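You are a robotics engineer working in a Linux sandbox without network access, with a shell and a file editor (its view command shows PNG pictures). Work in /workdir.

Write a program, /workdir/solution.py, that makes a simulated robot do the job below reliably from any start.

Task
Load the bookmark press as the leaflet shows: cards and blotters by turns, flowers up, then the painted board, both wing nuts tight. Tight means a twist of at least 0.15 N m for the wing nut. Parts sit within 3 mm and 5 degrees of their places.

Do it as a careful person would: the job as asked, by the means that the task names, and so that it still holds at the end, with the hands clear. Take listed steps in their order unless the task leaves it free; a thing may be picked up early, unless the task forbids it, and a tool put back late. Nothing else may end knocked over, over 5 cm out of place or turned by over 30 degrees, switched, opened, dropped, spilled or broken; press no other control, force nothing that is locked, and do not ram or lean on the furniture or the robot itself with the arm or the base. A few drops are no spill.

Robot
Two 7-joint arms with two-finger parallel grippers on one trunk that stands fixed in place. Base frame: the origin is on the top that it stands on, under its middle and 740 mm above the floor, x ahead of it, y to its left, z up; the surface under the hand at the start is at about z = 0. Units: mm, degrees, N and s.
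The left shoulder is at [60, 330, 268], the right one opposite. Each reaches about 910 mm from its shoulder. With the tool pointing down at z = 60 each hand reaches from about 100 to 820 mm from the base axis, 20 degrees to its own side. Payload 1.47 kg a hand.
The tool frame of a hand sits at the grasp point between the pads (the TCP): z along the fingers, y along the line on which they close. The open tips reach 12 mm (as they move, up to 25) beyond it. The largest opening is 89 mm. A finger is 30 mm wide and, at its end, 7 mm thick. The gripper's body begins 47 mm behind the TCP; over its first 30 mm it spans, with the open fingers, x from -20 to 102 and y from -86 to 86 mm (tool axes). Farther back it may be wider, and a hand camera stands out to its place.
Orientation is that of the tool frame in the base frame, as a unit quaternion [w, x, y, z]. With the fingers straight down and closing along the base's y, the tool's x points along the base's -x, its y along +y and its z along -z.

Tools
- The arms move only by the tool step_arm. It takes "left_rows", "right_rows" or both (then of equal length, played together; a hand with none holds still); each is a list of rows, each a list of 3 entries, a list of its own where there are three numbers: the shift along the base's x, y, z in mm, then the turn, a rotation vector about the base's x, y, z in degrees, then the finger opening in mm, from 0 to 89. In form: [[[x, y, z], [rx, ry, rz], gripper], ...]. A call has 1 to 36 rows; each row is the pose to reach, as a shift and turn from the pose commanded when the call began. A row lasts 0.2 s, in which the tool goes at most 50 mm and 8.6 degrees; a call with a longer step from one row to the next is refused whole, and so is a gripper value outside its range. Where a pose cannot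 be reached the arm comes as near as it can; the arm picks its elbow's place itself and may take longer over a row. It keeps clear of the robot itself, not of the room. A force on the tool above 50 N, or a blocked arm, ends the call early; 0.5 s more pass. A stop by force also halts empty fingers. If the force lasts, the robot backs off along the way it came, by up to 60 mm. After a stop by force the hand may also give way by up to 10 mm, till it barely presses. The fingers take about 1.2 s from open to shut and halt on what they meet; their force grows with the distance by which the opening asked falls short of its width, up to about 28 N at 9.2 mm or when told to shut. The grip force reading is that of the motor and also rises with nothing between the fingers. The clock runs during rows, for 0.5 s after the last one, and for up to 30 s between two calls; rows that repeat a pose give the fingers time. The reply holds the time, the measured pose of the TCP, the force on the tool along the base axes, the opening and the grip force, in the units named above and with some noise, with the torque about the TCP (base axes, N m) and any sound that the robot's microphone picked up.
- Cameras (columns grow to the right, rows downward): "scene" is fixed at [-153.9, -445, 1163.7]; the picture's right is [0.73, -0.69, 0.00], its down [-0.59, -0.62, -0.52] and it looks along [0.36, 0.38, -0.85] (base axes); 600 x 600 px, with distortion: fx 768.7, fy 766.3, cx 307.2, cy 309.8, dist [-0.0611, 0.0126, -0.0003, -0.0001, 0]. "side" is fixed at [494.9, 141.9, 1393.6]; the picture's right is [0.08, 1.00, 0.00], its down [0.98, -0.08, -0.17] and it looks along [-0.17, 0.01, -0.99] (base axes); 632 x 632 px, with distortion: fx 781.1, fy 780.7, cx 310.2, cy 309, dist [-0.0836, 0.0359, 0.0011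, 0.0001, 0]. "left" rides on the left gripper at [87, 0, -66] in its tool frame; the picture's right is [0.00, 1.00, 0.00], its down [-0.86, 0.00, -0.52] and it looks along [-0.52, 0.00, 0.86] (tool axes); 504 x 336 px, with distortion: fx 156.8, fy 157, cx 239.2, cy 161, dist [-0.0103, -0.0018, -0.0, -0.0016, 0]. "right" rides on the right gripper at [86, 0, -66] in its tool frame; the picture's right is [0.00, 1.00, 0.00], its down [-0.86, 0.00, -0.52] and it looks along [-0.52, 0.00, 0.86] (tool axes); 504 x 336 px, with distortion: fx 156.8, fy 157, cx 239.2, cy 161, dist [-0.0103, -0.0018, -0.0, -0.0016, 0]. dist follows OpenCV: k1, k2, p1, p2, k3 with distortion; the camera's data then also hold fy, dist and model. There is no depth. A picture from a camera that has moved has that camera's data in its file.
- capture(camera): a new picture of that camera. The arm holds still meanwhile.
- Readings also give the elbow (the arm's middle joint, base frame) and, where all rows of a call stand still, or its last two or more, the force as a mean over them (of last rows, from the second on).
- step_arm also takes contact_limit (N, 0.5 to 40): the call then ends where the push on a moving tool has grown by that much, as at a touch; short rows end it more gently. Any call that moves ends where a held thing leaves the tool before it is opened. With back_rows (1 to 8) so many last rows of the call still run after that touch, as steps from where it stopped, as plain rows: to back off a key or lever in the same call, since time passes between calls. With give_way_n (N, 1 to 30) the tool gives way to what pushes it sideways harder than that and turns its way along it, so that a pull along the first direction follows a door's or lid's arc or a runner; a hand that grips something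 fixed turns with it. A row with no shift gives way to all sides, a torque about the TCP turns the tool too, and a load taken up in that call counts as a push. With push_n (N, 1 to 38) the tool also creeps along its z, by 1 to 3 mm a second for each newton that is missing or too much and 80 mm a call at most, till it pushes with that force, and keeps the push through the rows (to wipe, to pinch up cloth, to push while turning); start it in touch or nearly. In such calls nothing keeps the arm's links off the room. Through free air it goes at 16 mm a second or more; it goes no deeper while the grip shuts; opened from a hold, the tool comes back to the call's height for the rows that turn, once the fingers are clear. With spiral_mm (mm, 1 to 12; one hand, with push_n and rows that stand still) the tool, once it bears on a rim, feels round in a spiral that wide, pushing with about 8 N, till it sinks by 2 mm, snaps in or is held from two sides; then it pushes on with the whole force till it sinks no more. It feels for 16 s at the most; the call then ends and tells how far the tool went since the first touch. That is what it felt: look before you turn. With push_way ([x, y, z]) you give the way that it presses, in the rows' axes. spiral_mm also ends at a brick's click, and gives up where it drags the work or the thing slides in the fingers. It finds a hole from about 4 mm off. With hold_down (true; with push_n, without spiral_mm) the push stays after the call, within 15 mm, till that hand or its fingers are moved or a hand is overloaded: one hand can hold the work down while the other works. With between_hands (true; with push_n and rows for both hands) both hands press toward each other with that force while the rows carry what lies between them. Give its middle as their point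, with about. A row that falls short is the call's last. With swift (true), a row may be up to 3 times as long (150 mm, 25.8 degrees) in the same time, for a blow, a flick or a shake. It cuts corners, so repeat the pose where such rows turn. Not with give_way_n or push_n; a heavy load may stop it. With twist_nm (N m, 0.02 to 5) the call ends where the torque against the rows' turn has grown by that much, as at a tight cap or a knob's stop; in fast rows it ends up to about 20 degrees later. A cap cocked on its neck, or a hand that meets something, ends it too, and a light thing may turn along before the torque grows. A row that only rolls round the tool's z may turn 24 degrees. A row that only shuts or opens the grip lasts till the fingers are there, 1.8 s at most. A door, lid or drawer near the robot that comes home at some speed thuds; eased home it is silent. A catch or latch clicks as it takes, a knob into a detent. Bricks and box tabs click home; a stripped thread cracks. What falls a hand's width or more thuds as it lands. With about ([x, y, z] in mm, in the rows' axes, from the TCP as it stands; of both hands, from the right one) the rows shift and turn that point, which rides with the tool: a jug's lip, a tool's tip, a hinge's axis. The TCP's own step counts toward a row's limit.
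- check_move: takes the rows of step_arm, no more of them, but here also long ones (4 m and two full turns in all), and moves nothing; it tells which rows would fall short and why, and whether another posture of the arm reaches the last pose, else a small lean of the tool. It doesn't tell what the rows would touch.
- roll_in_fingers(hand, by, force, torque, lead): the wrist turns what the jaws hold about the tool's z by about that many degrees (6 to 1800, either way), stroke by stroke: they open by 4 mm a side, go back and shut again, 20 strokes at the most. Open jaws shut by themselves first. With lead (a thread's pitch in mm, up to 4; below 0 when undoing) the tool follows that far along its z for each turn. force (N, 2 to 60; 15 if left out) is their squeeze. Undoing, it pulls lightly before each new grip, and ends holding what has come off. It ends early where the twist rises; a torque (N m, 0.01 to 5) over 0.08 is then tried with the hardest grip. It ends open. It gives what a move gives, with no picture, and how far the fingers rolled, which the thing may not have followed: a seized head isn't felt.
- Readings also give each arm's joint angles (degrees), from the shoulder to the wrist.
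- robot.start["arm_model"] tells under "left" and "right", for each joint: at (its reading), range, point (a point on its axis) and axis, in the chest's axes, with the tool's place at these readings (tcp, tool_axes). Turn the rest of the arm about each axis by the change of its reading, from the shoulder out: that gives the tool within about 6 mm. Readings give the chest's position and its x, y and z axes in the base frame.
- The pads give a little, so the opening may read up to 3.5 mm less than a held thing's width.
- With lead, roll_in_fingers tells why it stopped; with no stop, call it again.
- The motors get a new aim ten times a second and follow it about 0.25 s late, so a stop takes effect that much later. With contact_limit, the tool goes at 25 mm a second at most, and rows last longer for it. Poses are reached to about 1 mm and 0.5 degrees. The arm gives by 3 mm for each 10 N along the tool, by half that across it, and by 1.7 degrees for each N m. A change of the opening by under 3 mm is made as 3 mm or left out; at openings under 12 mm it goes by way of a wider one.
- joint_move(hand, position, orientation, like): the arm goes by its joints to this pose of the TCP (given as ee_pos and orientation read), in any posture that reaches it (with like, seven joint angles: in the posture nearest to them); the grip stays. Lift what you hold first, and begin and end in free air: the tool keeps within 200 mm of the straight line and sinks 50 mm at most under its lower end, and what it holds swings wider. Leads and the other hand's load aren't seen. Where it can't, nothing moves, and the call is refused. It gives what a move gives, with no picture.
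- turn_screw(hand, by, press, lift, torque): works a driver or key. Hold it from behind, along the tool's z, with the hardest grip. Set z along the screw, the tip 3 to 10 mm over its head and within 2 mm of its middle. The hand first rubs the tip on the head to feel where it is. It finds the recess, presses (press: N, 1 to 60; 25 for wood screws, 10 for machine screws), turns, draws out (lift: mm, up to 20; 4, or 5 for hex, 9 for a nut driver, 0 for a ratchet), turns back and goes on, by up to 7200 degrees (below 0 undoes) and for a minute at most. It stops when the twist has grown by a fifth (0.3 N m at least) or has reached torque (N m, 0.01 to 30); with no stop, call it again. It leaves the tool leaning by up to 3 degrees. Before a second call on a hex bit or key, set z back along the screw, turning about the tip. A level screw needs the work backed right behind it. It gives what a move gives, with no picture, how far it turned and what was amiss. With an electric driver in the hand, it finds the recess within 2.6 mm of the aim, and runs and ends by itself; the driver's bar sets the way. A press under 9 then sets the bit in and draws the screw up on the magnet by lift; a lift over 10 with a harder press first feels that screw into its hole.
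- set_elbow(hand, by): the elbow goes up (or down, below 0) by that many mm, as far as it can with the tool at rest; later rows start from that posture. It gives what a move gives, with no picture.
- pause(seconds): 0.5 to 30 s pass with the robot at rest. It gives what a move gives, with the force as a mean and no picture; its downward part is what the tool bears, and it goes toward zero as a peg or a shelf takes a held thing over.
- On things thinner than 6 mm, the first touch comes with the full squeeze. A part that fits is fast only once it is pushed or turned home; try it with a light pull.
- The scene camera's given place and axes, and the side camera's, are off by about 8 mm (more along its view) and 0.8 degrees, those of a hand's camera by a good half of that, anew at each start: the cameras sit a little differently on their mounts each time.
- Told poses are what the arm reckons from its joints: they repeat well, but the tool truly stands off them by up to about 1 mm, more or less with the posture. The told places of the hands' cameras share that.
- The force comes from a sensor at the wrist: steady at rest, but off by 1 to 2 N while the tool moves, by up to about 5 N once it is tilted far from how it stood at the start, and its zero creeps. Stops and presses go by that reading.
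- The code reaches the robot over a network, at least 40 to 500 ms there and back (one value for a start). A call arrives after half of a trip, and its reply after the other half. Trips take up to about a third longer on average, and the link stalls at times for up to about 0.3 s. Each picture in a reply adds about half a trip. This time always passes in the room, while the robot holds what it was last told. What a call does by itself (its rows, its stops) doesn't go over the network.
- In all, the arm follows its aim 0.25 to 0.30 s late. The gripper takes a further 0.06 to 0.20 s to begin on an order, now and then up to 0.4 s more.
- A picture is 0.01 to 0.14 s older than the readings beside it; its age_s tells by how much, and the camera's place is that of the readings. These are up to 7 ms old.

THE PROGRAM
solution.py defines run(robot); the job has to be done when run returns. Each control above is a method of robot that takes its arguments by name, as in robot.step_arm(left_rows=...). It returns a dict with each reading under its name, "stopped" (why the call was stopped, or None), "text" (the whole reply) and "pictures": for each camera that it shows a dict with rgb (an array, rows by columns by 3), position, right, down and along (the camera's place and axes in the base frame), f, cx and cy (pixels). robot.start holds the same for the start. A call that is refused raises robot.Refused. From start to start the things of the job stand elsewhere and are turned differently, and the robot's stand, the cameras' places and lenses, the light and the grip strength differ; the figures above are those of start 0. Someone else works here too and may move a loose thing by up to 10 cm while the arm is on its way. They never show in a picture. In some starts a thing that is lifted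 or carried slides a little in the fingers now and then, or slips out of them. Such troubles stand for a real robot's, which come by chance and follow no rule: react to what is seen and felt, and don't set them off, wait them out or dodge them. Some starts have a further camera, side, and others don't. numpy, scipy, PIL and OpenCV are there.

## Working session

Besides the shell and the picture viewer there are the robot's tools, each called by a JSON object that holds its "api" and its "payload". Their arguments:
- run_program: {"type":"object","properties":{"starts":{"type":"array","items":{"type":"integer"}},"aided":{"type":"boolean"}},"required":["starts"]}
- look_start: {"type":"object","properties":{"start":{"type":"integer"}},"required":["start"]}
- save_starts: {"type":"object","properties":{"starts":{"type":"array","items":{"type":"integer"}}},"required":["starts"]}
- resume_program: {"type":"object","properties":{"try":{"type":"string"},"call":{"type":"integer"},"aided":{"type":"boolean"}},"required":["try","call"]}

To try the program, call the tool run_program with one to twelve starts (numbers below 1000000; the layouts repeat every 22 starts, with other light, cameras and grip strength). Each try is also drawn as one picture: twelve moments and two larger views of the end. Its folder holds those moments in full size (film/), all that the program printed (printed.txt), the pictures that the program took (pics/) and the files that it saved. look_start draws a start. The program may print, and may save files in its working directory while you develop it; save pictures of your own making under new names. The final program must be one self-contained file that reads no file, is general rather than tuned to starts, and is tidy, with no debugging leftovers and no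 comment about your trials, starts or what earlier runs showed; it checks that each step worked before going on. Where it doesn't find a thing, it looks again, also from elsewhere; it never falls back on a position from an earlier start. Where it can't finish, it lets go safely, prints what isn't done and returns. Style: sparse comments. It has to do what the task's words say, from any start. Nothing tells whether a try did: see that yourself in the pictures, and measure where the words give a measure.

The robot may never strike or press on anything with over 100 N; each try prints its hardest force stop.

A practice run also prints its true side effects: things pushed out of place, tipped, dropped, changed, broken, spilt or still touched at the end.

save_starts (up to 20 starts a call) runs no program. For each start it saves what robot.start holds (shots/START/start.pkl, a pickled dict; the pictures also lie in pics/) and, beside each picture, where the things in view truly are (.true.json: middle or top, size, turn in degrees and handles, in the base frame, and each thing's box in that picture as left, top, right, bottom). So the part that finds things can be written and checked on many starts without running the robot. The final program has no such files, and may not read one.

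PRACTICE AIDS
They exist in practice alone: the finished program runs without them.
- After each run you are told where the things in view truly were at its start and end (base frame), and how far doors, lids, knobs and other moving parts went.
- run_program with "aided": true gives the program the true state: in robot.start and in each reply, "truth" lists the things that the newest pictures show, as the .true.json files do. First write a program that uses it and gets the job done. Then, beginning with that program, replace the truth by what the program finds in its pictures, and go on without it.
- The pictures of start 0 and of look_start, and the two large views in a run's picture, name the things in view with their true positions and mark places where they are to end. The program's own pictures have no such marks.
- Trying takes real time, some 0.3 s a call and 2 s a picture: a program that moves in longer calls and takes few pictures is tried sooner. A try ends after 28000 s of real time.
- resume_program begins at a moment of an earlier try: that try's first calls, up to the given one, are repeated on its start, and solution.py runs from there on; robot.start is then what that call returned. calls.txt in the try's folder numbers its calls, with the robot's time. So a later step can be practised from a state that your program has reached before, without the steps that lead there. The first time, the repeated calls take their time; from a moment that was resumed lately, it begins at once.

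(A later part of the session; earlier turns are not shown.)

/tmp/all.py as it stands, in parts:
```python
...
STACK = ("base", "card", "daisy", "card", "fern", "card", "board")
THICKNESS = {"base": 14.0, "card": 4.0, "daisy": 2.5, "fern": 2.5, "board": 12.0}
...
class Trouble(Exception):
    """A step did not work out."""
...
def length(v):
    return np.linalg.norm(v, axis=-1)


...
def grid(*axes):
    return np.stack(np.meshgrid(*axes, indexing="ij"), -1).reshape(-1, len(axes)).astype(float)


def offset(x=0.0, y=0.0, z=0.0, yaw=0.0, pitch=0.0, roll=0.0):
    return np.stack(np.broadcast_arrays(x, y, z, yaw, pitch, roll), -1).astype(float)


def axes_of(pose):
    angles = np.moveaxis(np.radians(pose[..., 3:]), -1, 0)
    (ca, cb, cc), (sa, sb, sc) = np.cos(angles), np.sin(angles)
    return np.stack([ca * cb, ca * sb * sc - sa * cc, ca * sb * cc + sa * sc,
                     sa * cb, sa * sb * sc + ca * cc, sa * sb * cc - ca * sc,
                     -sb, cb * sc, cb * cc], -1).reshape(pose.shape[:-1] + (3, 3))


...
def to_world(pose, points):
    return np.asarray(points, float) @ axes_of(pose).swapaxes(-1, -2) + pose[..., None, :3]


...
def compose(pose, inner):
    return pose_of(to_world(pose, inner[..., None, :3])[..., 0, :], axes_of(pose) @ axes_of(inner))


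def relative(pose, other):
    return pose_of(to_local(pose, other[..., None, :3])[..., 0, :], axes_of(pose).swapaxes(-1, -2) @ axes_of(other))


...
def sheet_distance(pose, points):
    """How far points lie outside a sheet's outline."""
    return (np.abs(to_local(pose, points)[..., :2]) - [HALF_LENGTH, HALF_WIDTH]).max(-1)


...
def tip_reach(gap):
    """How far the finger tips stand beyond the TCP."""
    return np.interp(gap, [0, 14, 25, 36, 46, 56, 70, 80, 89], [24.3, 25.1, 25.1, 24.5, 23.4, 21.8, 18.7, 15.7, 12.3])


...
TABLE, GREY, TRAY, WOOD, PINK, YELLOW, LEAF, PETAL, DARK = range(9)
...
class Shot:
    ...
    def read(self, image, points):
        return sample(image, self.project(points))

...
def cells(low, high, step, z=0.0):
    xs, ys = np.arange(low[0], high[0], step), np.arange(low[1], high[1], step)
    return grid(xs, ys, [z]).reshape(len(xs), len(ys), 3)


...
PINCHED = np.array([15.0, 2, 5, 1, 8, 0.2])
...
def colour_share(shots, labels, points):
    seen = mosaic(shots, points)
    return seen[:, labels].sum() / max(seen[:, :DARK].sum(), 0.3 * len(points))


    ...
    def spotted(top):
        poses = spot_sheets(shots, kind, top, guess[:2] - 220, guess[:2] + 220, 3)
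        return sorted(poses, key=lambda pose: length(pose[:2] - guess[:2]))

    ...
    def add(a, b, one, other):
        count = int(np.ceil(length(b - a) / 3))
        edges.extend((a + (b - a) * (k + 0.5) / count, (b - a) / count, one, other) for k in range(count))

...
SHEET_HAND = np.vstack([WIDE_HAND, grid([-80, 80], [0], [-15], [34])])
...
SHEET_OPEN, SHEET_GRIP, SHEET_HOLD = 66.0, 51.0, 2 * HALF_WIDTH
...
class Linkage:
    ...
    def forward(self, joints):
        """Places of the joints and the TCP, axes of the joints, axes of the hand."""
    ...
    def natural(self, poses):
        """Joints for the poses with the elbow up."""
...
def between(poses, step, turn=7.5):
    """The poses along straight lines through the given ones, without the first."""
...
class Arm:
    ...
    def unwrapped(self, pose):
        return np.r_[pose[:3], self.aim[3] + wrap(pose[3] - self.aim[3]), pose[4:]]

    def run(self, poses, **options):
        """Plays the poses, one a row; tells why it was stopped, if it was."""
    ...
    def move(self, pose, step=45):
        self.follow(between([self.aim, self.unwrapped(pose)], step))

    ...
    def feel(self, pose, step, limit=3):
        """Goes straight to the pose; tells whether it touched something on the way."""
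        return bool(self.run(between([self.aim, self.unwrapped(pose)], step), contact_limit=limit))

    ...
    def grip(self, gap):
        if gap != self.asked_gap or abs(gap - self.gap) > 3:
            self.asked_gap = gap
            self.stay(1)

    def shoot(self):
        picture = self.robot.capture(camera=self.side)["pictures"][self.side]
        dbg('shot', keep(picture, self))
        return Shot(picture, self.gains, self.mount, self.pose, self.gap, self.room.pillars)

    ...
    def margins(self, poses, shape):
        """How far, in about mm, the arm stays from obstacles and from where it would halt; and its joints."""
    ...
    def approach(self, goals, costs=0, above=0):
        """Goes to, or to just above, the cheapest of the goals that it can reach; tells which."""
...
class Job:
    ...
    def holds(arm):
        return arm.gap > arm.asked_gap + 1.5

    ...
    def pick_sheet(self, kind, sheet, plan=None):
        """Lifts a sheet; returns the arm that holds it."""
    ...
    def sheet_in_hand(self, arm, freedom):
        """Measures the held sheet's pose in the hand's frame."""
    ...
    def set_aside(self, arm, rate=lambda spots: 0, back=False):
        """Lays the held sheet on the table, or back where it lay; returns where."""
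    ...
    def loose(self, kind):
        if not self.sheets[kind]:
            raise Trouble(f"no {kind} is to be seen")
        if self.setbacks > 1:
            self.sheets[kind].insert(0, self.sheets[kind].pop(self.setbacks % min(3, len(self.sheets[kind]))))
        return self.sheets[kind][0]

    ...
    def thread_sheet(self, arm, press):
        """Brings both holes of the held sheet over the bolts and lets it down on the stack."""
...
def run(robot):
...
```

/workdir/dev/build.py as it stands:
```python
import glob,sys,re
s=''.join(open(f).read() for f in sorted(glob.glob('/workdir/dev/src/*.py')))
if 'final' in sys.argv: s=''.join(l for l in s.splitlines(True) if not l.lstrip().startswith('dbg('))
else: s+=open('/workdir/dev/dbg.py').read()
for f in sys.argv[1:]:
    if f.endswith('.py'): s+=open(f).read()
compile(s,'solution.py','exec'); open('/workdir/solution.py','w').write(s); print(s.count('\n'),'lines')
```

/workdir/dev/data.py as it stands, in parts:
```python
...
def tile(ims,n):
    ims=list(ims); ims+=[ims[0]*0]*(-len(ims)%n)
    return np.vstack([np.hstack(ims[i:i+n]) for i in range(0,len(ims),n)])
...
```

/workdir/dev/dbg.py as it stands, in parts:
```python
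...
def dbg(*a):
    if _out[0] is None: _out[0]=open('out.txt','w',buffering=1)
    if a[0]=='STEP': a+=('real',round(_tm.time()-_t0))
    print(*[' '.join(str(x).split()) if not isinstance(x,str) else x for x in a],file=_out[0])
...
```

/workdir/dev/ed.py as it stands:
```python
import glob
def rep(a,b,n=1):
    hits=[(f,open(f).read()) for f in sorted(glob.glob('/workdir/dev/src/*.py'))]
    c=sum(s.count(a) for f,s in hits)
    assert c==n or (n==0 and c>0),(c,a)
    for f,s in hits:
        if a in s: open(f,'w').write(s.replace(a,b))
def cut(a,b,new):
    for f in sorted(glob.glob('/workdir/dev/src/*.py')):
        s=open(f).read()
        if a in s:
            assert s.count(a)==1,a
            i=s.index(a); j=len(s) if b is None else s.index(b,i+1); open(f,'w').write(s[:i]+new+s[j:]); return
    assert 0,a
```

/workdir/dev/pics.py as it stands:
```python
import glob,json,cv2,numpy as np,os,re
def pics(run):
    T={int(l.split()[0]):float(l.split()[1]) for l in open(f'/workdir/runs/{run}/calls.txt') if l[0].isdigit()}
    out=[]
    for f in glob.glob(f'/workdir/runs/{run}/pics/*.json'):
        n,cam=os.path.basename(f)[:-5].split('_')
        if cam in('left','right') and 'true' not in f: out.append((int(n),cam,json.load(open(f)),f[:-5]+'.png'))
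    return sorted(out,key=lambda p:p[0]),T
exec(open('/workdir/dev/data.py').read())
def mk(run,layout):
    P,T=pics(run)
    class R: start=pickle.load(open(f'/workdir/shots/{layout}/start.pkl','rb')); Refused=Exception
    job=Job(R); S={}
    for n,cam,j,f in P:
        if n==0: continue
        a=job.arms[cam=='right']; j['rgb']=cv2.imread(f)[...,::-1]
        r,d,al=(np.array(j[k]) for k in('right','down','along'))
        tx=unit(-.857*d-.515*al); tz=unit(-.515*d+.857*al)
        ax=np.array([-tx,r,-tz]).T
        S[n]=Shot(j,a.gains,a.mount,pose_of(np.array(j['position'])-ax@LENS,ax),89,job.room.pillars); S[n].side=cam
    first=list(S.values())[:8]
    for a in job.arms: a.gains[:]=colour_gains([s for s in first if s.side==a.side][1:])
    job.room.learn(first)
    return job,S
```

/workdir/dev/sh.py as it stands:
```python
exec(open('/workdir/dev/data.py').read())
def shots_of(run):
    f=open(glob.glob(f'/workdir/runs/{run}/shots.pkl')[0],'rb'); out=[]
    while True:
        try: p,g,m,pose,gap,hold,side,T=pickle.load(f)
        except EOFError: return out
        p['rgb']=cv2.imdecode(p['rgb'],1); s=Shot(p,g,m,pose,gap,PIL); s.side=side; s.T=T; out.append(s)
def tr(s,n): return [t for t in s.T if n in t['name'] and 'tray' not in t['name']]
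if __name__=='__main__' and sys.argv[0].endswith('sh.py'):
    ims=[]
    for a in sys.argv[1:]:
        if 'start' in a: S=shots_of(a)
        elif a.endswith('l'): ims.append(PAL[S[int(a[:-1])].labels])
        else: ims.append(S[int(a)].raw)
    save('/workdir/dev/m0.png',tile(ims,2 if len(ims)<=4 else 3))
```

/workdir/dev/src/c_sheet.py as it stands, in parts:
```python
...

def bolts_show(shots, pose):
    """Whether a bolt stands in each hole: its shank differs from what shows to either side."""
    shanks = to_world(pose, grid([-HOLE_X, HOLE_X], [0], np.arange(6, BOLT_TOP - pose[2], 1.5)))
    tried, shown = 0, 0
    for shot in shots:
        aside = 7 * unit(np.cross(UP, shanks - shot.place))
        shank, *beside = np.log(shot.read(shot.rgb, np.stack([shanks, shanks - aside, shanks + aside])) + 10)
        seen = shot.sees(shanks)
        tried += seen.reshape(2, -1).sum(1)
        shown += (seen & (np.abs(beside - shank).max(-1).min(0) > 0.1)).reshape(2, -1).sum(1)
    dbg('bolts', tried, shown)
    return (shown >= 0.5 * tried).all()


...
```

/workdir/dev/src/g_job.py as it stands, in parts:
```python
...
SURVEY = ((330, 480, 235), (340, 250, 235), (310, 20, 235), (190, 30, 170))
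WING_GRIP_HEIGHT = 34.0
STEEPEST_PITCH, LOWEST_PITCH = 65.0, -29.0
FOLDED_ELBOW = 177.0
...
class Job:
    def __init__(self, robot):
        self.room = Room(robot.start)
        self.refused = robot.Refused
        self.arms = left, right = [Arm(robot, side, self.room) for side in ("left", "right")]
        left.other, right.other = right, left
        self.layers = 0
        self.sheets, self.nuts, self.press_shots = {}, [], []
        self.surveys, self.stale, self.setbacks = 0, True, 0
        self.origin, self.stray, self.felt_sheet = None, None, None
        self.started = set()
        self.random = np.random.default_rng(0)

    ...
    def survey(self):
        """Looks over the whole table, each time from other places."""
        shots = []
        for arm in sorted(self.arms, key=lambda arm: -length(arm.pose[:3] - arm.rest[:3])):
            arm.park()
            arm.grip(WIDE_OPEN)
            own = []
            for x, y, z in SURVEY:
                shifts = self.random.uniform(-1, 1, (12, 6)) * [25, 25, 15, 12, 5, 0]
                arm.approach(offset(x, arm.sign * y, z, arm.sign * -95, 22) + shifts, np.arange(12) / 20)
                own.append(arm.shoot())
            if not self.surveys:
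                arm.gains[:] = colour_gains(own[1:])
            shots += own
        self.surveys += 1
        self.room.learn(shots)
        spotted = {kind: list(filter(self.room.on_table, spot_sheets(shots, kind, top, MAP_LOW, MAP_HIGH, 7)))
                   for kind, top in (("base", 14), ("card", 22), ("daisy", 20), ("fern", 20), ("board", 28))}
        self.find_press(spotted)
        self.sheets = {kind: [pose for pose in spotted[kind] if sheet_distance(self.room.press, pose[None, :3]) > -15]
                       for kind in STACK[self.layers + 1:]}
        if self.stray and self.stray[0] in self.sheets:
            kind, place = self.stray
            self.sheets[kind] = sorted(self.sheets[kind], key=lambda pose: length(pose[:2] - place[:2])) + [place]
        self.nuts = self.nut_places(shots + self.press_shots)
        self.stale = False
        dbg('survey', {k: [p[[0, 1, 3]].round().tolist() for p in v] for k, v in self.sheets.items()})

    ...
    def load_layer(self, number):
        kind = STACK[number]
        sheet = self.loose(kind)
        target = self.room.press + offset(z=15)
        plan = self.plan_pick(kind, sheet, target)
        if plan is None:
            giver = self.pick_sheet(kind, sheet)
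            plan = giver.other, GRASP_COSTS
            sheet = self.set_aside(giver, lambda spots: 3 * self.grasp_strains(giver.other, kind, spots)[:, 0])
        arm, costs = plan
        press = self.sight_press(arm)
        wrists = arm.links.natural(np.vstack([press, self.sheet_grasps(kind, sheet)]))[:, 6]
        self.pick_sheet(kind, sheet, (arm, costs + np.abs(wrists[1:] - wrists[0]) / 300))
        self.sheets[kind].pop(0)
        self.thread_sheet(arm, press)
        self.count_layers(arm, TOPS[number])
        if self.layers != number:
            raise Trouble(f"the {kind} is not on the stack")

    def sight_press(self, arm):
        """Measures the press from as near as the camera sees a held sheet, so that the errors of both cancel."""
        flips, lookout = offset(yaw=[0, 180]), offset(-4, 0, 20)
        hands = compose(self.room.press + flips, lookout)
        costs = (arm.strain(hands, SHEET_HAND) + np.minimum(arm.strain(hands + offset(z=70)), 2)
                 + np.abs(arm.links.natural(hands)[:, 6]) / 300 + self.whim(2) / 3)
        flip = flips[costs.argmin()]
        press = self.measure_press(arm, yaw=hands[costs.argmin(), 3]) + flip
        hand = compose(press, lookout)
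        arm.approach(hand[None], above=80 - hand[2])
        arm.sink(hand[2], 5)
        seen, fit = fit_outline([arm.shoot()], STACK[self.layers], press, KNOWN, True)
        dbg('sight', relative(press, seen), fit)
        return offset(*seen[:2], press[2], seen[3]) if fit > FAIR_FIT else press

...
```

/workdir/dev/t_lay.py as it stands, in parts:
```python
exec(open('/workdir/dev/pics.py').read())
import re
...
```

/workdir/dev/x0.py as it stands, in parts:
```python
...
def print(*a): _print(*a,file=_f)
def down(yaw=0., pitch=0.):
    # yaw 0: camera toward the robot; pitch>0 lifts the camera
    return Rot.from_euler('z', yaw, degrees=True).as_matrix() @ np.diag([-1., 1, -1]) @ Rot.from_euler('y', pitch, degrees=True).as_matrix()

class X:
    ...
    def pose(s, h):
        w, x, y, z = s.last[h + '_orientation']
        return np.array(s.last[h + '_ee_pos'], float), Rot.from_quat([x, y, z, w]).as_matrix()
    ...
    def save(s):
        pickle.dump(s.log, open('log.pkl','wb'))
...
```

View /workdir/dev/m0.png

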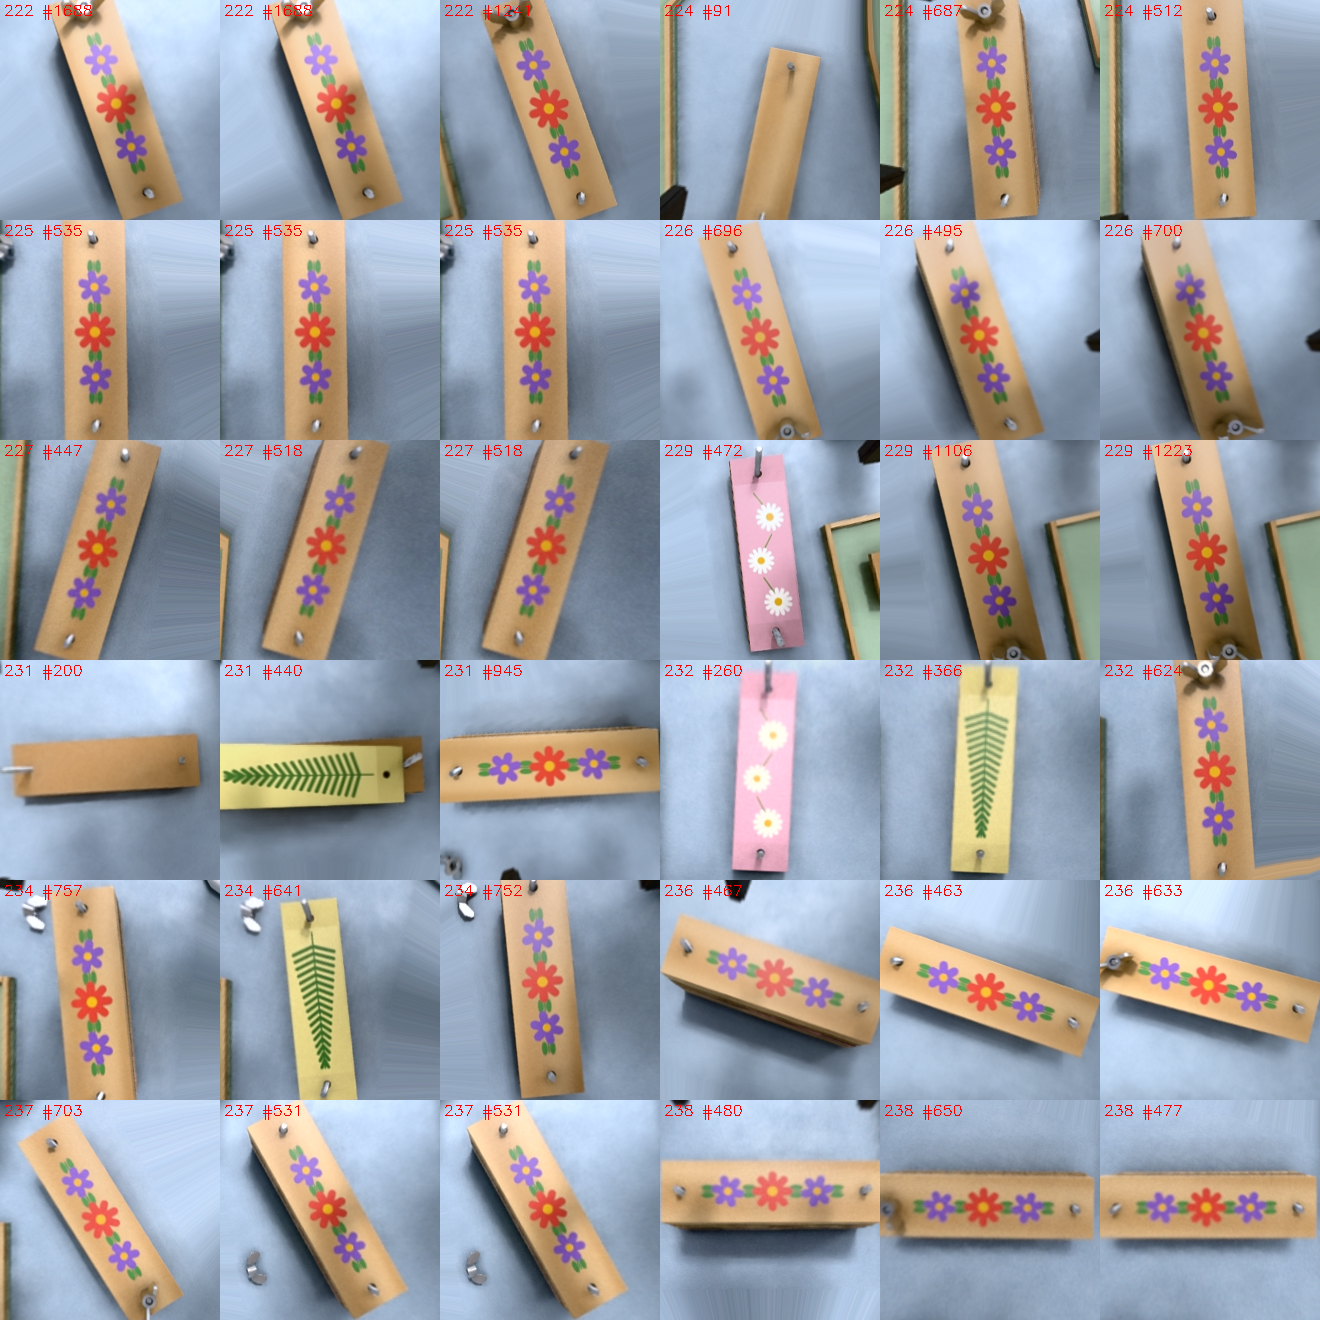

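```bash
cd /workdir && cat > dev/t_up.py <<'E'
exec(open('/workdir/dev/pics.py').read())
def show(run,END):
    rows=[]
    for s,xy in END.items():
        job,S=mk(f'{run}_start{s}',s%22)
        near=[n for n in S if length(S[n].hand[:2]-xy)<45 and S[n].hand[2]<60]
        for labs in ([PINK,GREY],[YELLOW,LEAF]):
            ok=[n for n in near if colour_share([S[n]],labs[:1],to_world(S[n].hand,grid(np.arange(-70,-29,4),[-22,22],[-20])))>0.6]
            n=ok[-1] if ok else near[0]
            im=S[n].raw[20:260,130:350].copy(); cv2.putText(im,f'{s} #{n}',(3,15),0,0.5,(255,0,0)); rows.append(im)
    save('/workdir/dev/m0.png',tile(rows,6))
E
python - <<'E'
exec(open('/workdir/dev/t_up.py').read())
show('033',{222:(324,96),224:(364,117),225:(287,179),226:(239,147),227:(295,162),229:(194,-113),231:(247,174),232:(259,126),234:(223,167),236:(384,107),237:(188,130),238:(359,-153)})
E
```

```text
(no output)
```

View /workdir/dev/m0.png

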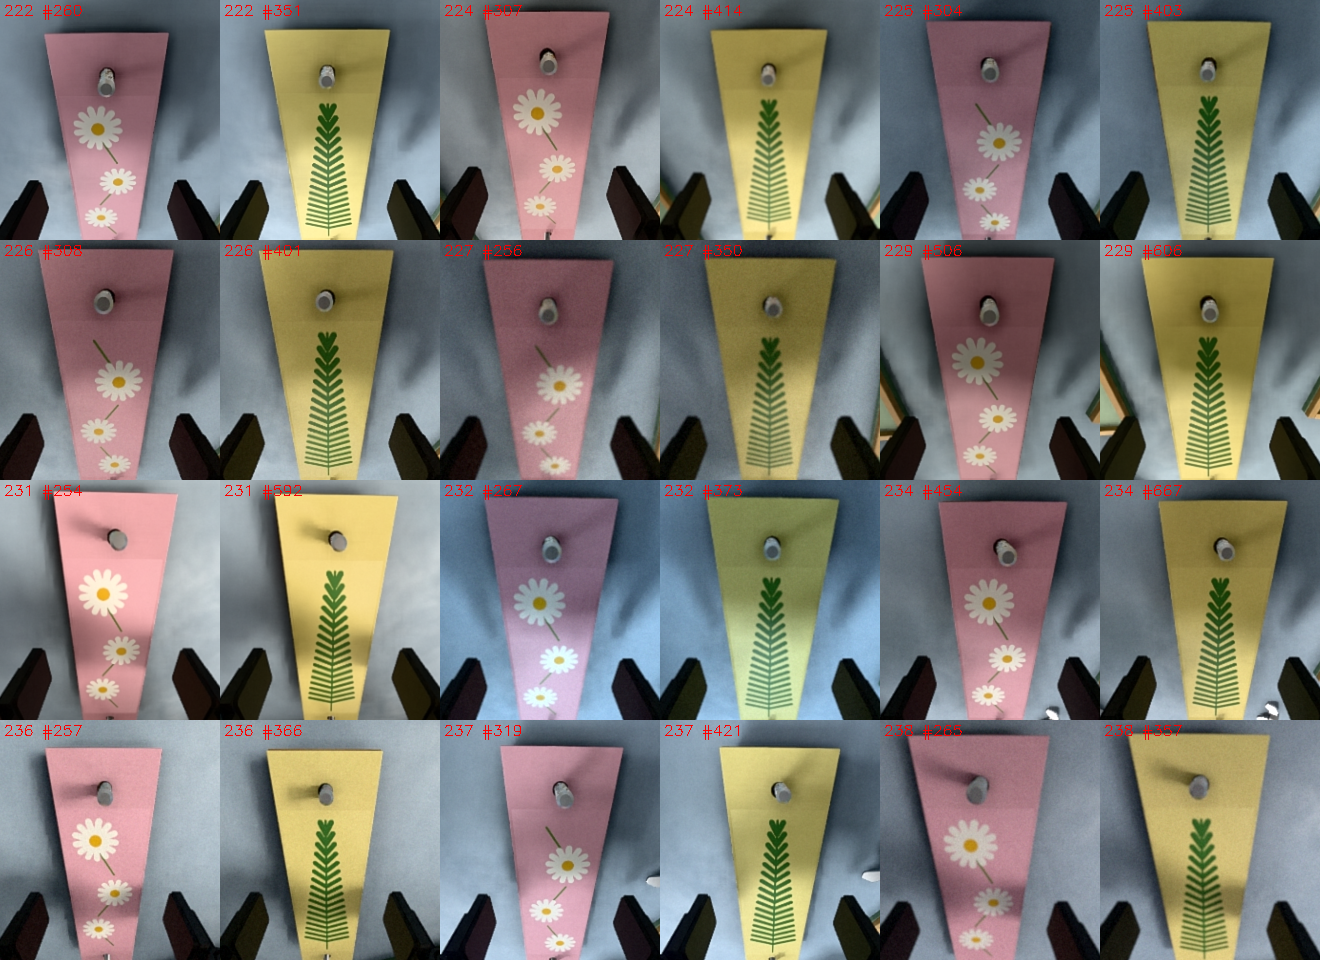

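```bash
cd /workdir && for a in "030_start18 878 895" "031_start0 896 914" "031_start10 719 737"; do set -- $a; awk -v a=$2 -v b=$3 '/^shot/{s=$2} /^DROP/{d=$0} NR==a||NR==b{print FILENAME,s,substr(d,1,20)}' runs/$1/out.txt; done
```

```text
runs/030_start18/out.txt 130 DROP 3 card 0 [-4.48
runs/030_start18/out.txt 133 DROP 3 card 0 [-4.48
runs/031_start0/out.txt 133 DROP 3 card 0 [-2.4 
runs/031_start0/out.txt 136 DROP 3 card 0 [-2.4 
runs/031_start10/out.txt 109 DROP 3 card 0 [-2.78
runs/031_start10/out.txt 112 DROP 3 card 0 [-2.78
```

```bash
cd /workdir && python - <<'E'
exec(open('/workdir/dev/pics.py').read())
job,S=mk('033_start227',7)
for x,z in ((320,300),(320,220),(380,300),(260,400),(330,450)):
  for yaw in (0,180):
    for a in job.arms:
        p=offset(x,a.sign*14,z,yaw,0,90*a.sign*(1 if yaw else -1))
        print(x,z,yaw,a.side,axes_of(p)[:,2],a.margins(p[None],SHEET_HAND),a.links.forward(a.links.natural(p[None]))[0][0,3])
E
```

```text
320 300 0 left [0. 1. 0.] (array([75.25]), array([-1.17]), array([[ 61.22, -30.07, -39.39, 160.02,  97.58,  59.44, 127.73]])) [ 35.57 443.87 542.14]
320 300 0 right [ 0. -1.  0.] (array([75.3]), array([-1.27]), array([[ 61.27, -30.05, -39.38, 160.  ,  97.63,  59.41, 127.72]])) [  35.68 -444.01  542.17]
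320 300 180 left [0. 1. 0.] (array([75.25]), array([-1.16]), array([[ 61.21, -30.09, -39.38, 160.02,  97.58,  59.42, -52.26]])) [ 35.51 443.94 542.11]
320 300 180 right [-0. -1.  0.] (array([75.3]), array([-1.26]), array([[ 61.26, -30.08, -39.36, 160.  ,  97.63,  59.39, -52.26]])) [  35.61 -444.08  542.14]
320 220 0 left [0. 1. 0.] (array([74.56]), array([-11.94]), array([[ 66.79,  -9.12, -49.83, 160.25, 102.97,  76.52, 113.07]])) [ 91.9  357.69 562.91]
320 220 0 right [ 0. -1.  0.] (array([74.6]), array([-12.05]), array([[ 66.82,  -9.12, -49.8 , 160.22, 103.02,  76.49, 113.08]])) [  91.89 -357.83  562.91]
320 220 180 left [0. 1. 0.] (array([74.54]), array([-11.93]), array([[ 66.79,  -9.16, -49.81, 160.25, 102.96,  76.49, -66.92]])) [ 91.82 357.85 562.9 ]
320 220 180 right [-0. -1.  0.] (array([74.58]), array([-12.03]), array([[ 66.82,  -9.16, -49.78, 160.23, 103.02,  76.46, -66.9 ]])) [  91.81 -358.    562.9 ]
380 300 0 left [0. 1. 0.] (array([106.89]), array([-2.38]), array([[ 48.64, -12.88, -32.81, 149.62,  98.19,  74.09, 129.11]])) [ 66.78 365.45 563.71]
380 300 0 right [ 0. -1.  0.] (array([106.92]), array([-2.46]), array([[ 48.68, -12.88, -32.79, 149.6 ,  98.23,  74.05, 129.12]])) [  66.78 -365.61  563.71]
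380 300 180 left [0. 1. 0.] (array([106.88]), array([-2.37]), array([[ 48.64, -12.9 , -32.81, 149.62,  98.19,  74.07, -50.88]])) [ 66.71 365.53 563.7 ]
380 300 180 right [-0. -1.  0.] (array([106.92]), array([-2.45]), array([[ 48.68, -12.9 , -32.79, 149.6 ,  98.22,  74.04, -50.87]])) [  66.71 -365.68  563.7 ]
260 400 0 left [0. 1. 0.] (array([65.54]), array([7.9]), array([[ 64.76, -58.19, -23.88, 163.29,  93.05,  35.72, 151.19]])) [-16.02 541.35 463.46]
260 400 0 right [ 0. -1.  0.] (array([65.62]), array([7.8]), array([[ 64.86, -58.17, -23.89, 163.25,  93.1 ,  35.64, 151.15]])) [ -15.63 -541.6   463.56]
260 400 180 left [0. 1. 0.] (array([65.55]), array([7.91]), array([[ 64.75, -58.2 , -23.86, 163.28,  93.04,  35.72, -28.79]])) [-16.07 541.35 463.45]
260 400 180 right [-0. -1.  0.] (array([65.64]), array([7.81]), array([[ 64.85, -58.17, -23.88, 163.24,  93.1 ,  35.64, -28.83]])) [ -15.68 -541.59  463.55]
330 450 0 left [0. 1. 0.] (array([110.08]), array([8.75]), array([[ 49.04, -40.73, -20.91, 148.58,  89.97,  54.75, 156.25]])) [-26.67 458.54 522.28]
330 450 0 right [ 0. -1.  0.] (array([110.13]), array([8.75]), array([[ 49.1 , -40.72, -20.91, 148.56,  90.  ,  54.69, 156.25]])) [ -26.53 -458.77  522.31]
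330 450 180 left [0. 1. 0.] (array([110.1]), array([14.07]), array([[ 49.04, -40.74, -20.9 , 148.58,  89.97,  54.75, -23.74]])) [-26.71 458.55 522.26]
330 450 180 right [-0. -1.  0.] (array([110.15]), array([14.01]), array([[ 49.1 , -40.72, -20.9 , 148.55,  89.99,  54.69, -23.74]])) [ -26.56 -458.78  522.29]
```

```bash
cd /workdir && cat > dev/t_face.py <<'E'
exec(open('/workdir/dev/sh.py').read())
def pattern(shot,pose):
    points=to_world(pose,cells((-60,-18),(41,19),1))
    light=np.log(shot.read(shot.rgb,points)+10)
    d=np.abs(cv2.GaussianBlur(light,(0,0),1.2)-cv2.GaussianBlur(light,(0,0),6))[6:-6,5:-5]
    return d.max(-1).mean()
R={}
for d in sorted(glob.glob('/workdir/runs/03[012]_*')):
    try: S=shots_of(os.path.basename(d))
    except Exception as e: print(d,e); continue
    kind=None
    for l in open(d+'/out.txt'):
        if l.startswith('fit ') and l.split()[2]=='1': kind=l.split()[1]
        if l.startswith('shot'): n=int(l.split()[1])
        if l.startswith('held') and n<len(S):
            h=np.array([float(x) for x in l.split('[')[1].split(']')[0].split()])
            R.setdefault(kind,[]).append((pattern(S[n],compose(S[n].hand,h)),os.path.basename(d),n))
for k,v in R.items():
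    v.sort(); print(k,len(v),np.percentile([x[0] for x in v],[0,1,10,50,90,99,100]).round(3).tolist(),v[-3:] if k=='card' else v[:3])
E
python dev/t_face.py
```

```text
/workdir/runs/030_start0 name 'os' is not defined
/workdir/runs/030_start1 name 'os' is not defined
/workdir/runs/030_start10 name 'os' is not defined
/workdir/runs/030_start11 name 'os' is not defined
/workdir/runs/030_start13 name 'os' is not defined
/workdir/runs/030_start18 name 'os' is not defined
/workdir/runs/030_start2 name 'os' is not defined
/workdir/runs/030_start21 name 'os' is not defined
/workdir/runs/030_start3 name 'os' is not defined
/workdir/runs/030_start5 name 'os' is not defined
/workdir/runs/030_start7 name 'os' is not defined
/workdir/runs/030_start8 name 'os' is not defined
/workdir/runs/031_start0 name 'os' is not defined
/workdir/runs/031_start1 name 'os' is not defined
/workdir/runs/031_start10 name 'os' is not defined
/workdir/runs/031_start11 name 'os' is not defined
/workdir/runs/031_start13 name 'os' is not defined
/workdir/runs/031_start16 name 'os' is not defined
/workdir/runs/031_start19 name 'os' is not defined
/workdir/runs/031_start21 name 'os' is not defined
/workdir/runs/031_start4 name 'os' is not defined
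/workdir/runs/031_start5 name 'os' is not defined
/workdir/runs/031_start7 name 'os' is not defined
/workdir/runs/031_start8 name 'os' is not defined
/workdir/runs/032_start110 name 'os' is not defined
/workdir/runs/032_start111 name 'os' is not defined
/workdir/runs/032_start113 name 'os' is not defined
/workdir/runs/032_start115 name 'os' is not defined
/workdir/runs/032_start118 name 'os' is not defined
/workdir/runs/032_start119 name 'os' is not defined
/workdir/runs/032_start120 name 'os' is not defined
/workdir/runs/032_start123 name 'os' is not defined
/workdir/runs/032_start125 name 'os' is not defined
/workdir/runs/032_start129 name 'os' is not defined
/workdir/runs/032_start130 name 'os' is not defined
/workdir/runs/032_start131 name 'os' is not defined
```

```bash
cd /workdir && sed -i '1i import os' dev/t_face.py && python dev/t_face.py 2>&1 | tail -12
```

```text
/workdir/runs/030_start11 list index out of range
/workdir/runs/030_start13 list index out of range
/workdir/runs/030_start18 list index out of range
/workdir/runs/030_start2 list index out of range
/workdir/runs/030_start21 list index out of range
/workdir/runs/030_start3 list index out of range
/workdir/runs/030_start5 list index out of range
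/workdir/runs/030_start7 list index out of range
daisy 70 [0.083, 0.084, 0.089, 0.118, 0.132, 0.133, 0.133] [(np.float32(0.08326777), '031_start4', 101), (np.float32(0.08461426), '032_start113', 43), (np.float32(0.084987946), '031_start4', 102)]
card 277 [0.009, 0.014, 0.017, 0.026, 0.044, 0.05, 0.147] [(np.float32(0.050738234), '031_start11', 144), (np.float32(0.1175212), '032_start119', 86), (np.float32(0.14663446), '032_start119', 87)]
fern 56 [0.138, 0.139, 0.15, 0.205, 0.27, 0.292, 0.292] [(np.float32(0.13815425), '032_start119', 128), (np.float32(0.14013985), '032_start119', 129), (np.float32(0.14474337), '031_start4', 153)]
board 68 [0.11, 0.113, 0.163, 0.211, 0.236, 0.247, 0.248] [(np.float32(0.10979612), '031_start4', 191), (np.float32(0.11458664), '031_start4', 192), (np.float32(0.13971476), '031_start4', 169)]
```

```bash
cd /workdir && python - <<'E'
s=open('dev/t_face.py').read()
i=s.index('def pattern'); j=s.index('R={}')
s=s[:i]+'''def pattern(shot,pose):
    hues=shot.read(shot.hues,to_world(pose,cells((-50,-16),(51,17),2)))
    return np.percentile(length(hues-np.median(hues,(0,1))),85)
'''+s[j:]
s=s.replace("03[012]","03[12]").replace("(pattern(S[n],compose(S[n].hand,h))","(round(float(pattern(S[n],compose(S[n].hand,h))),3)")
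open('dev/t_face.py','w').write(s)
open('dev/t_face2.py','w').write(s.replace("np.percentile(length(hues-np.median(hues,(0,1))),85)","np.percentile(length(hues[:,3:]-hues[:,:-3]),85)"))
E
python dev/t_face.py 2>&1 | tail -4 & python dev/t_face2.py 2>&1 | tail -4 > /tmp/o2; wait; cat /tmp/o2
```

```text
card 272 [0.022, 0.023, 0.057, 0.2, 0.364, 0.443, 0.471] [(0.445, '031_start11', 75), (0.45, '031_start11', 70), (0.471, '031_start11', 76)]
daisy 68 [0.175, 0.176, 0.206, 0.27, 0.284, 0.287, 0.287] [(0.175, '032_start119', 79), (0.176, '031_start10', 83), (0.187, '032_start119', 78)]
fern 55 [0.137, 0.139, 0.16, 0.245, 0.496, 0.633, 0.648] [(0.137, '031_start4', 153), (0.141, '031_start4', 154), (0.156, '032_start120', 58)]
board 68 [0.415, 0.428, 0.598, 0.914, 1.06, 1.112, 1.119] [(0.415, '031_start4', 191), (0.435, '031_start4', 192), (0.503, '031_start4', 169)]
    ~~~~^^^^^^^^^^^^^^^^^^^^^^^^^^^^^^^^^^^
  File "<string>", line 1, in <module>
  File "<string>", line 6, in <module>
NameError: name 'np' is not defined
```

```bash
cd /workdir && python dev/t_face2.py 2>&1 | tail -4; python dev/sh.py 031_start11 75 144 031_start4 153 101 032_start119 79 86
```

```text
card 272 [0.014, 0.017, 0.023, 0.041, 0.059, 0.09, 0.204] [(0.093, '031_start11', 33), (0.098, '032_start119', 86), (0.204, '032_start119', 87)]
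daisy 68 [0.156, 0.159, 0.183, 0.234, 0.25, 0.256, 0.259] [(0.156, '032_start119', 78), (0.16, '031_start10', 83), (0.162, '032_start119', 79)]
fern 55 [0.183, 0.184, 0.224, 0.482, 0.774, 0.896, 0.913] [(0.183, '031_start4', 153), (0.185, '032_start119', 128), (0.189, '032_start119', 129)]
board 68 [0.442, 0.463, 0.657, 0.856, 0.984, 1.058, 1.063] [(0.442, '031_start4', 191), (0.473, '031_start4', 192), (0.549, '031_start4', 169)]
```

View /workdir/dev/m0.png

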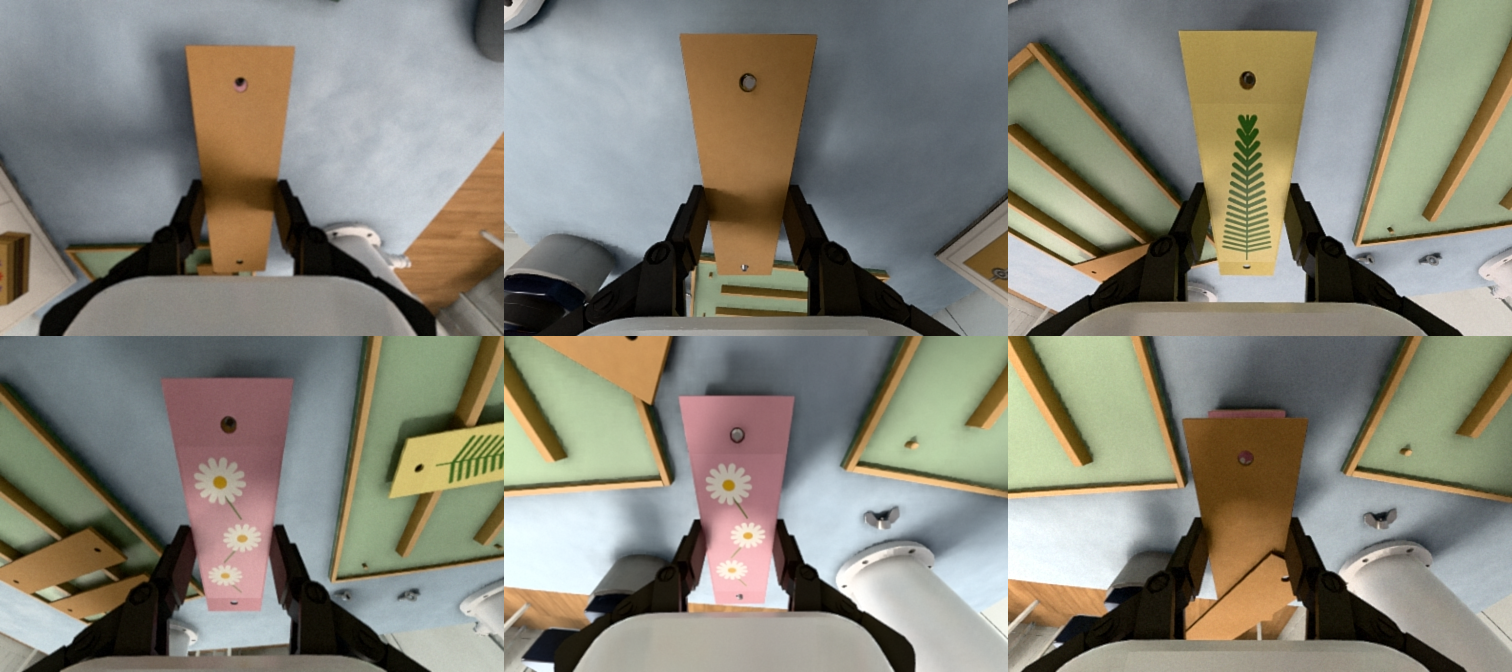

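```bash
cd /workdir && sed -i 's/length(hues\[:,3:\]-hues\[:,:-3\])/np.abs(hues[:,3:,0]-hues[:,:-3,0])/' dev/t_face2.py && python dev/t_face2.py 2>&1 | tail -4; python - <<'E'
exec(open('dev/ed.py').read())
rep('''def bolts_show(shots, pose):''','''def flowers_show(shot, pose):
    redness = shot.read(shot.hues, to_world(pose, cells((-50, -16), (51, 17), 2)))[..., 0]
    dbg('flowers', np.percentile(np.abs(redness[:, 3:] - redness[:, :-3]), 85))
    return np.percentile(np.abs(redness[:, 3:] - redness[:, :-3]), 85) > 0.05


def bolts_show(shots, pose):''')
rep('''        self.sheets[kind].pop(0)
        self.thread_sheet(arm, press)
''','''        self.sheets[kind].pop(0)
        if kind != "card":
            self.check_face(arm)
        self.thread_sheet(arm, press)
''')
rep('''        kind = STACK[number]
        sheet = self.loose(kind)
''','''        kind = STACK[number]
        if kind == "board" and self.blank_sheets:
            self.turn_over(self.pick_sheet("card", self.blank_sheets.pop(0)), kind)
        sheet = self.loose(kind)
''')
rep('''    def sight_press(self, arm):''','''    def check_face(self, arm):
        arm.held = self.sheet_in_hand(arm, PINCHED)
        if not flowers_show(arm.shoot(), compose(arm.pose, arm.held)):
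            self.turn_over(arm, arm.load)

    def turn_over(self, giver, kind):
        """Holds the sheet on edge for the other hand, which takes it from behind and lays it down."""
        taker = giver.other
        aside, facing, meeting = ({arm: HANDOVER + arm.sign * way for arm in self.arms}
                                  for way in offset(y=[300, 80, 0], roll=[0, 90, 90]))
        giver.approach(aside[giver][None])
        giver.load, taker.asked_gap = kind, SHEET_OPEN
        taker.move(aside[taker])
        try:
            taker.move(facing[taker])
            giver.move(facing[giver])
            giver.move(meeting[giver], 20)
            sheet = compose(compose(giver.pose, giver.held), offset(z=-THICKNESS[kind], roll=180))
            grasp = compose(sheet, offset(45 - giver.held[0], 0, tip_reach(SHEET_HOLD) - 10))
            taker.move(compose(grasp, offset(z=30)))
            if not taker.feel(grasp, 4, 6):
                taker.grip(SHEET_GRIP)
            if not self.holds(taker):
                raise Trouble(f"the {kind} did not pass from hand to hand")
            giver.load, taker.load, taker.held = None, kind, relative(taker.pose, sheet)
        finally:
            for arm in (giver, taker) if taker.load else (taker, giver):
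                if not arm.load:
                    arm.grip(SHEET_OPEN)
                arm.run(between([arm.aim, compose(arm.aim, offset(z=30)) * [1, 1, 1, 0, 0, 0] + arm.aim * [0, 0, 0, 1, 1, 1],
                                 arm.unwrapped(facing[arm]), arm.unwrapped(aside[arm])], 20))
        self.set_aside(taker)
        raise Trouble(f"the {kind} lay face down")

    def sight_press(self, arm):''')
rep('''                arm.run(between([arm.aim, compose(arm.aim, offset(z=30)) * [1, 1, 1, 0, 0, 0] + arm.aim * [0, 0, 0, 1, 1, 1],
                                 arm.unwrapped(facing[arm]), arm.unwrapped(aside[arm])], 20))
''','''                arm.run(between([arm.aim, arm.aim + offset(y=60 * arm.sign), arm.unwrapped(aside[arm])], 20))
''')
rep('''WING_GRIP_HEIGHT = 34.0
''','''HANDOVER = offset(340, 0, 300, 180)
WING_GRIP_HEIGHT = 34.0
''')
rep('''        self.sheets = {kind: [pose for pose in spotted[kind] if sheet_distance(self.room.press, pose[None, :3]) > -15]
                       for kind in STACK[self.layers + 1:]}
''','''        loose = {kind: [pose for pose in poses if sheet_distance(self.room.press, pose[None, :3]) > -15]
                 for kind, poses in spotted.items()}
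        self.sheets = {kind: loose[kind] for kind in STACK[self.layers + 1:]}
        self.blank_sheets = [] if loose["board"] or "card" in self.sheets else loose["card"]
''')
rep('''        self.sheets, self.nuts, self.press_shots = {}, [], []
''','''        self.sheets, self.blank_sheets, self.nuts, self.press_shots = {}, [], [], []
''')
E
grep -h "^survey" runs/03[12]*/out.txt | grep -v "'card'" | cut -c1-150 | head -40
```

```text
card 272 [0.006, 0.008, 0.009, 0.011, 0.016, 0.019, 0.056] [(0.019, '032_start123', 49), (0.029, '032_start119', 86), (0.056, '032_start119', 87)]
daisy 68 [0.104, 0.108, 0.134, 0.157, 0.167, 0.177, 0.178] [(0.104, '032_start119', 78), (0.11, '031_start10', 83), (0.115, '032_start119', 79)]
fern 55 [0.143, 0.144, 0.178, 0.267, 0.395, 0.411, 0.422] [(0.143, '032_start119', 129), (0.144, '032_start119', 128), (0.166, '031_start4', 153)]
board 68 [0.219, 0.224, 0.323, 0.46, 0.575, 0.603, 0.622] [(0.219, '031_start4', 191), (0.226, '031_start4', 192), (0.258, '031_start4', 169)]
survey {'board': [[340.0, 436.0, 100.0], [349.0, 484.0, 110.0]]}
survey {'board': [[488.0, -340.0, 176.0]]}
survey {'board': [[556.0, 524.0, 80.0], [572.0, 533.0, -100.0]]}
survey {'board': [[392.0, 176.0, 108.0], [400.0, 174.0, 114.0]]}
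survey {'board': [[556.0, 536.0, 84.0], [571.0, 528.0, 84.0]]}
survey {'board': [[160.0, 116.0, 100.0], [225.0, 151.0, -84.0]]}
survey {'board': [[568.0, -584.0, 68.0]]}
survey {'board': [[356.0, -140.0, 40.0], [365.0, -145.0, -140.0]]}
survey {'board': [[180.0, 96.0, 148.0], [176.0, 102.0, 147.0]]}
survey {'board': [[120.0, 116.0, 140.0], [114.0, 120.0, 140.0]]}
survey {'board': [[348.0, -336.0, 8.0], [351.0, -235.0, -158.0]]}
survey {}
survey {}
survey {}
survey {}
survey {'board': [[424.0, -192.0, 20.0], [393.0, -101.0, -146.0]]}
survey {}
survey {}
survey {}
survey {}
survey {}
survey {}
survey {}
```

```bash
cd /workdir && python - <<'E'
exec(open('dev/ed.py').read())
rep('''if kind == "board" and self.blank_sheets:''','''if kind == "board" and self.blank_sheets and self.setbacks % 2:''')
E
cat > dev/flip.py <<'E'


_load = Job.load_layer; _flipped = set()
def _load_flip(self, number):
    kind = STACK[number]
    if kind != "card" and kind not in _flipped:
        arm = self.pick_sheet(kind, self.loose(kind))
        _flipped.add(kind); dbg('FLIP', kind)
        arm.held = self.sheet_in_hand(arm, PINCHED)
        self.turn_over(arm, kind)
    return _load(self, number)
Job.load_layer = _load_flip
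_feel = Arm.feel
def _feel_shot(self, pose, step, limit=3):
    r = _feel(self, pose, step, limit)
    if limit == 6: self.shoot(); self.other.shoot(); dbg('MEET', self.joints, self.other.joints)
    return r
Arm.feel = _feel_shot
E
cat > dev/short.py <<'E'
_steps = Job.steps
Job.steps = lambda self: list(_steps(self))[:4]
E
python dev/build.py dev/flip.py dev/short.py
```

```text
1969 lines
```

{"api": "run_program", "payload": {"starts": [232,238], "aided": true}}

```text
start 232: the program ran to its end; ended at 635 s after 447 calls; force stops 0; side effects: none; picture: runs/034_start232/film.png
truly, at the start (base frame, mm): press base middle [259.0, 121.0, 25.0], turned 178.0 degrees; corrugated card middle [234.0, 470.0, 20.0], turned -111.0 degrees; daisy blotter middle [292.0, -130.0, 19.0], turned -89.0 degrees; corrugated card middle [315.0, 439.0, 20.0], turned -111.0 degrees; fern blotter middle [379.0, -130.0, 19.0], turned -90.0 degrees; corrugated card middle [395.0, 409.0, 20.0], turned -111.0 degrees; painted board middle [408.0, -83.0, 26.0], turned 4.0 degrees; wing nut middle [69.0, 99.0, 5.0], turned -136.0 degrees; wing nut middle [69.0, -102.0, 5.0], turned 98.0 degrees; blotter tray middle [355.0, -130.0, 9.0], turned -90.0 degrees; bookmark press leaflet middle [625.0, 156.0, 133.0], turned -90.0 degrees
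truly, at the end (base frame, mm): press base middle [259.0, 121.0, 25.0], turned 178.0 degrees; corrugated card middle [234.0, 470.0, 20.0], turned -111.0 degrees; daisy blotter middle [259.0, 122.0, 19.0], turned -2.0 degrees; corrugated card middle [315.0, 439.0, 20.0], turned -111.0 degrees; fern blotter middle [379.0, -130.0, 19.0], turned -90.0 degrees; corrugated card middle [259.0, 122.0, 16.0], turned 178.0 degrees; painted board middle [507.0, -344.0, 6.0], turned -175.0 degrees; wing nut middle [69.0, 99.0, 5.0], turned -136.0 degrees; wing nut middle [69.0, -102.0, 5.0], turned 98.0 degrees; card tray middle [315.0, 439.0, 9.0], turned -111.0 degrees
Looking again: the daisy lay face down.
Looking again: the daisy lay face down.
The press is loaded and both wing nuts are tight.

start 238: the program ran to its end; ended at 636 s after 442 calls; force stops 0; side effects: none; picture: runs/034_start238/film.png
truly, at the start (base frame, mm): press base middle [349.0, -154.0, 25.0], turned 91.0 degrees; corrugated card middle [186.0, 107.0, 20.0], turned -84.0 degrees; daisy blotter middle [271.0, -472.0, 19.0], turned -89.0 degrees; corrugated card middle [272.0, 117.0, 20.0], turned -84.0 degrees; fern blotter middle [357.0, -470.0, 24.0], turned -89.0 degrees; corrugated card middle [357.0, 126.0, 20.0], turned -84.0 degrees; painted board middle [412.0, -542.0, 24.0], turned 84.0 degrees; wing nut middle [211.0, -443.0, 11.0], turned -77.0 degrees; wing nut middle [218.0, -620.0, 9.0], turned -57.0 degrees; bookmark press leaflet middle [618.0, -201.0, 133.0], turned -93.0 degrees; card tray middle [272.0, 117.0, 9.0], turned -84.0 degrees
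truly, at the end (base frame, mm): press base middle [349.0, -154.0, 25.0], turned 91.0 degrees; corrugated card middle [186.0, 107.0, 20.0], turned -84.0 degrees; daisy blotter middle [349.0, -154.0, 19.0], turned 91.0 degrees; corrugated card middle [272.0, 117.0, 20.0], turned -84.0 degrees; fern blotter middle [357.0, -469.0, 19.0], turned -89.0 degrees; corrugated card middle [350.0, -154.0, 16.0], turned -89.0 degrees; painted board middle [573.0, -602.0, 6.0], turned 70.0 degrees; wing nut middle [211.0, -443.0, 11.0], turned -77.0 degrees; wing nut middle [218.0, -620.0, 9.0], turned -57.0 degrees; blotter tray middle [333.0, -470.0, 9.0], turned -89.0 degrees
Looking again: the daisy lay face down.
Looking again: the daisy lay face down.
The press is loaded and both wing nuts are tight.
```

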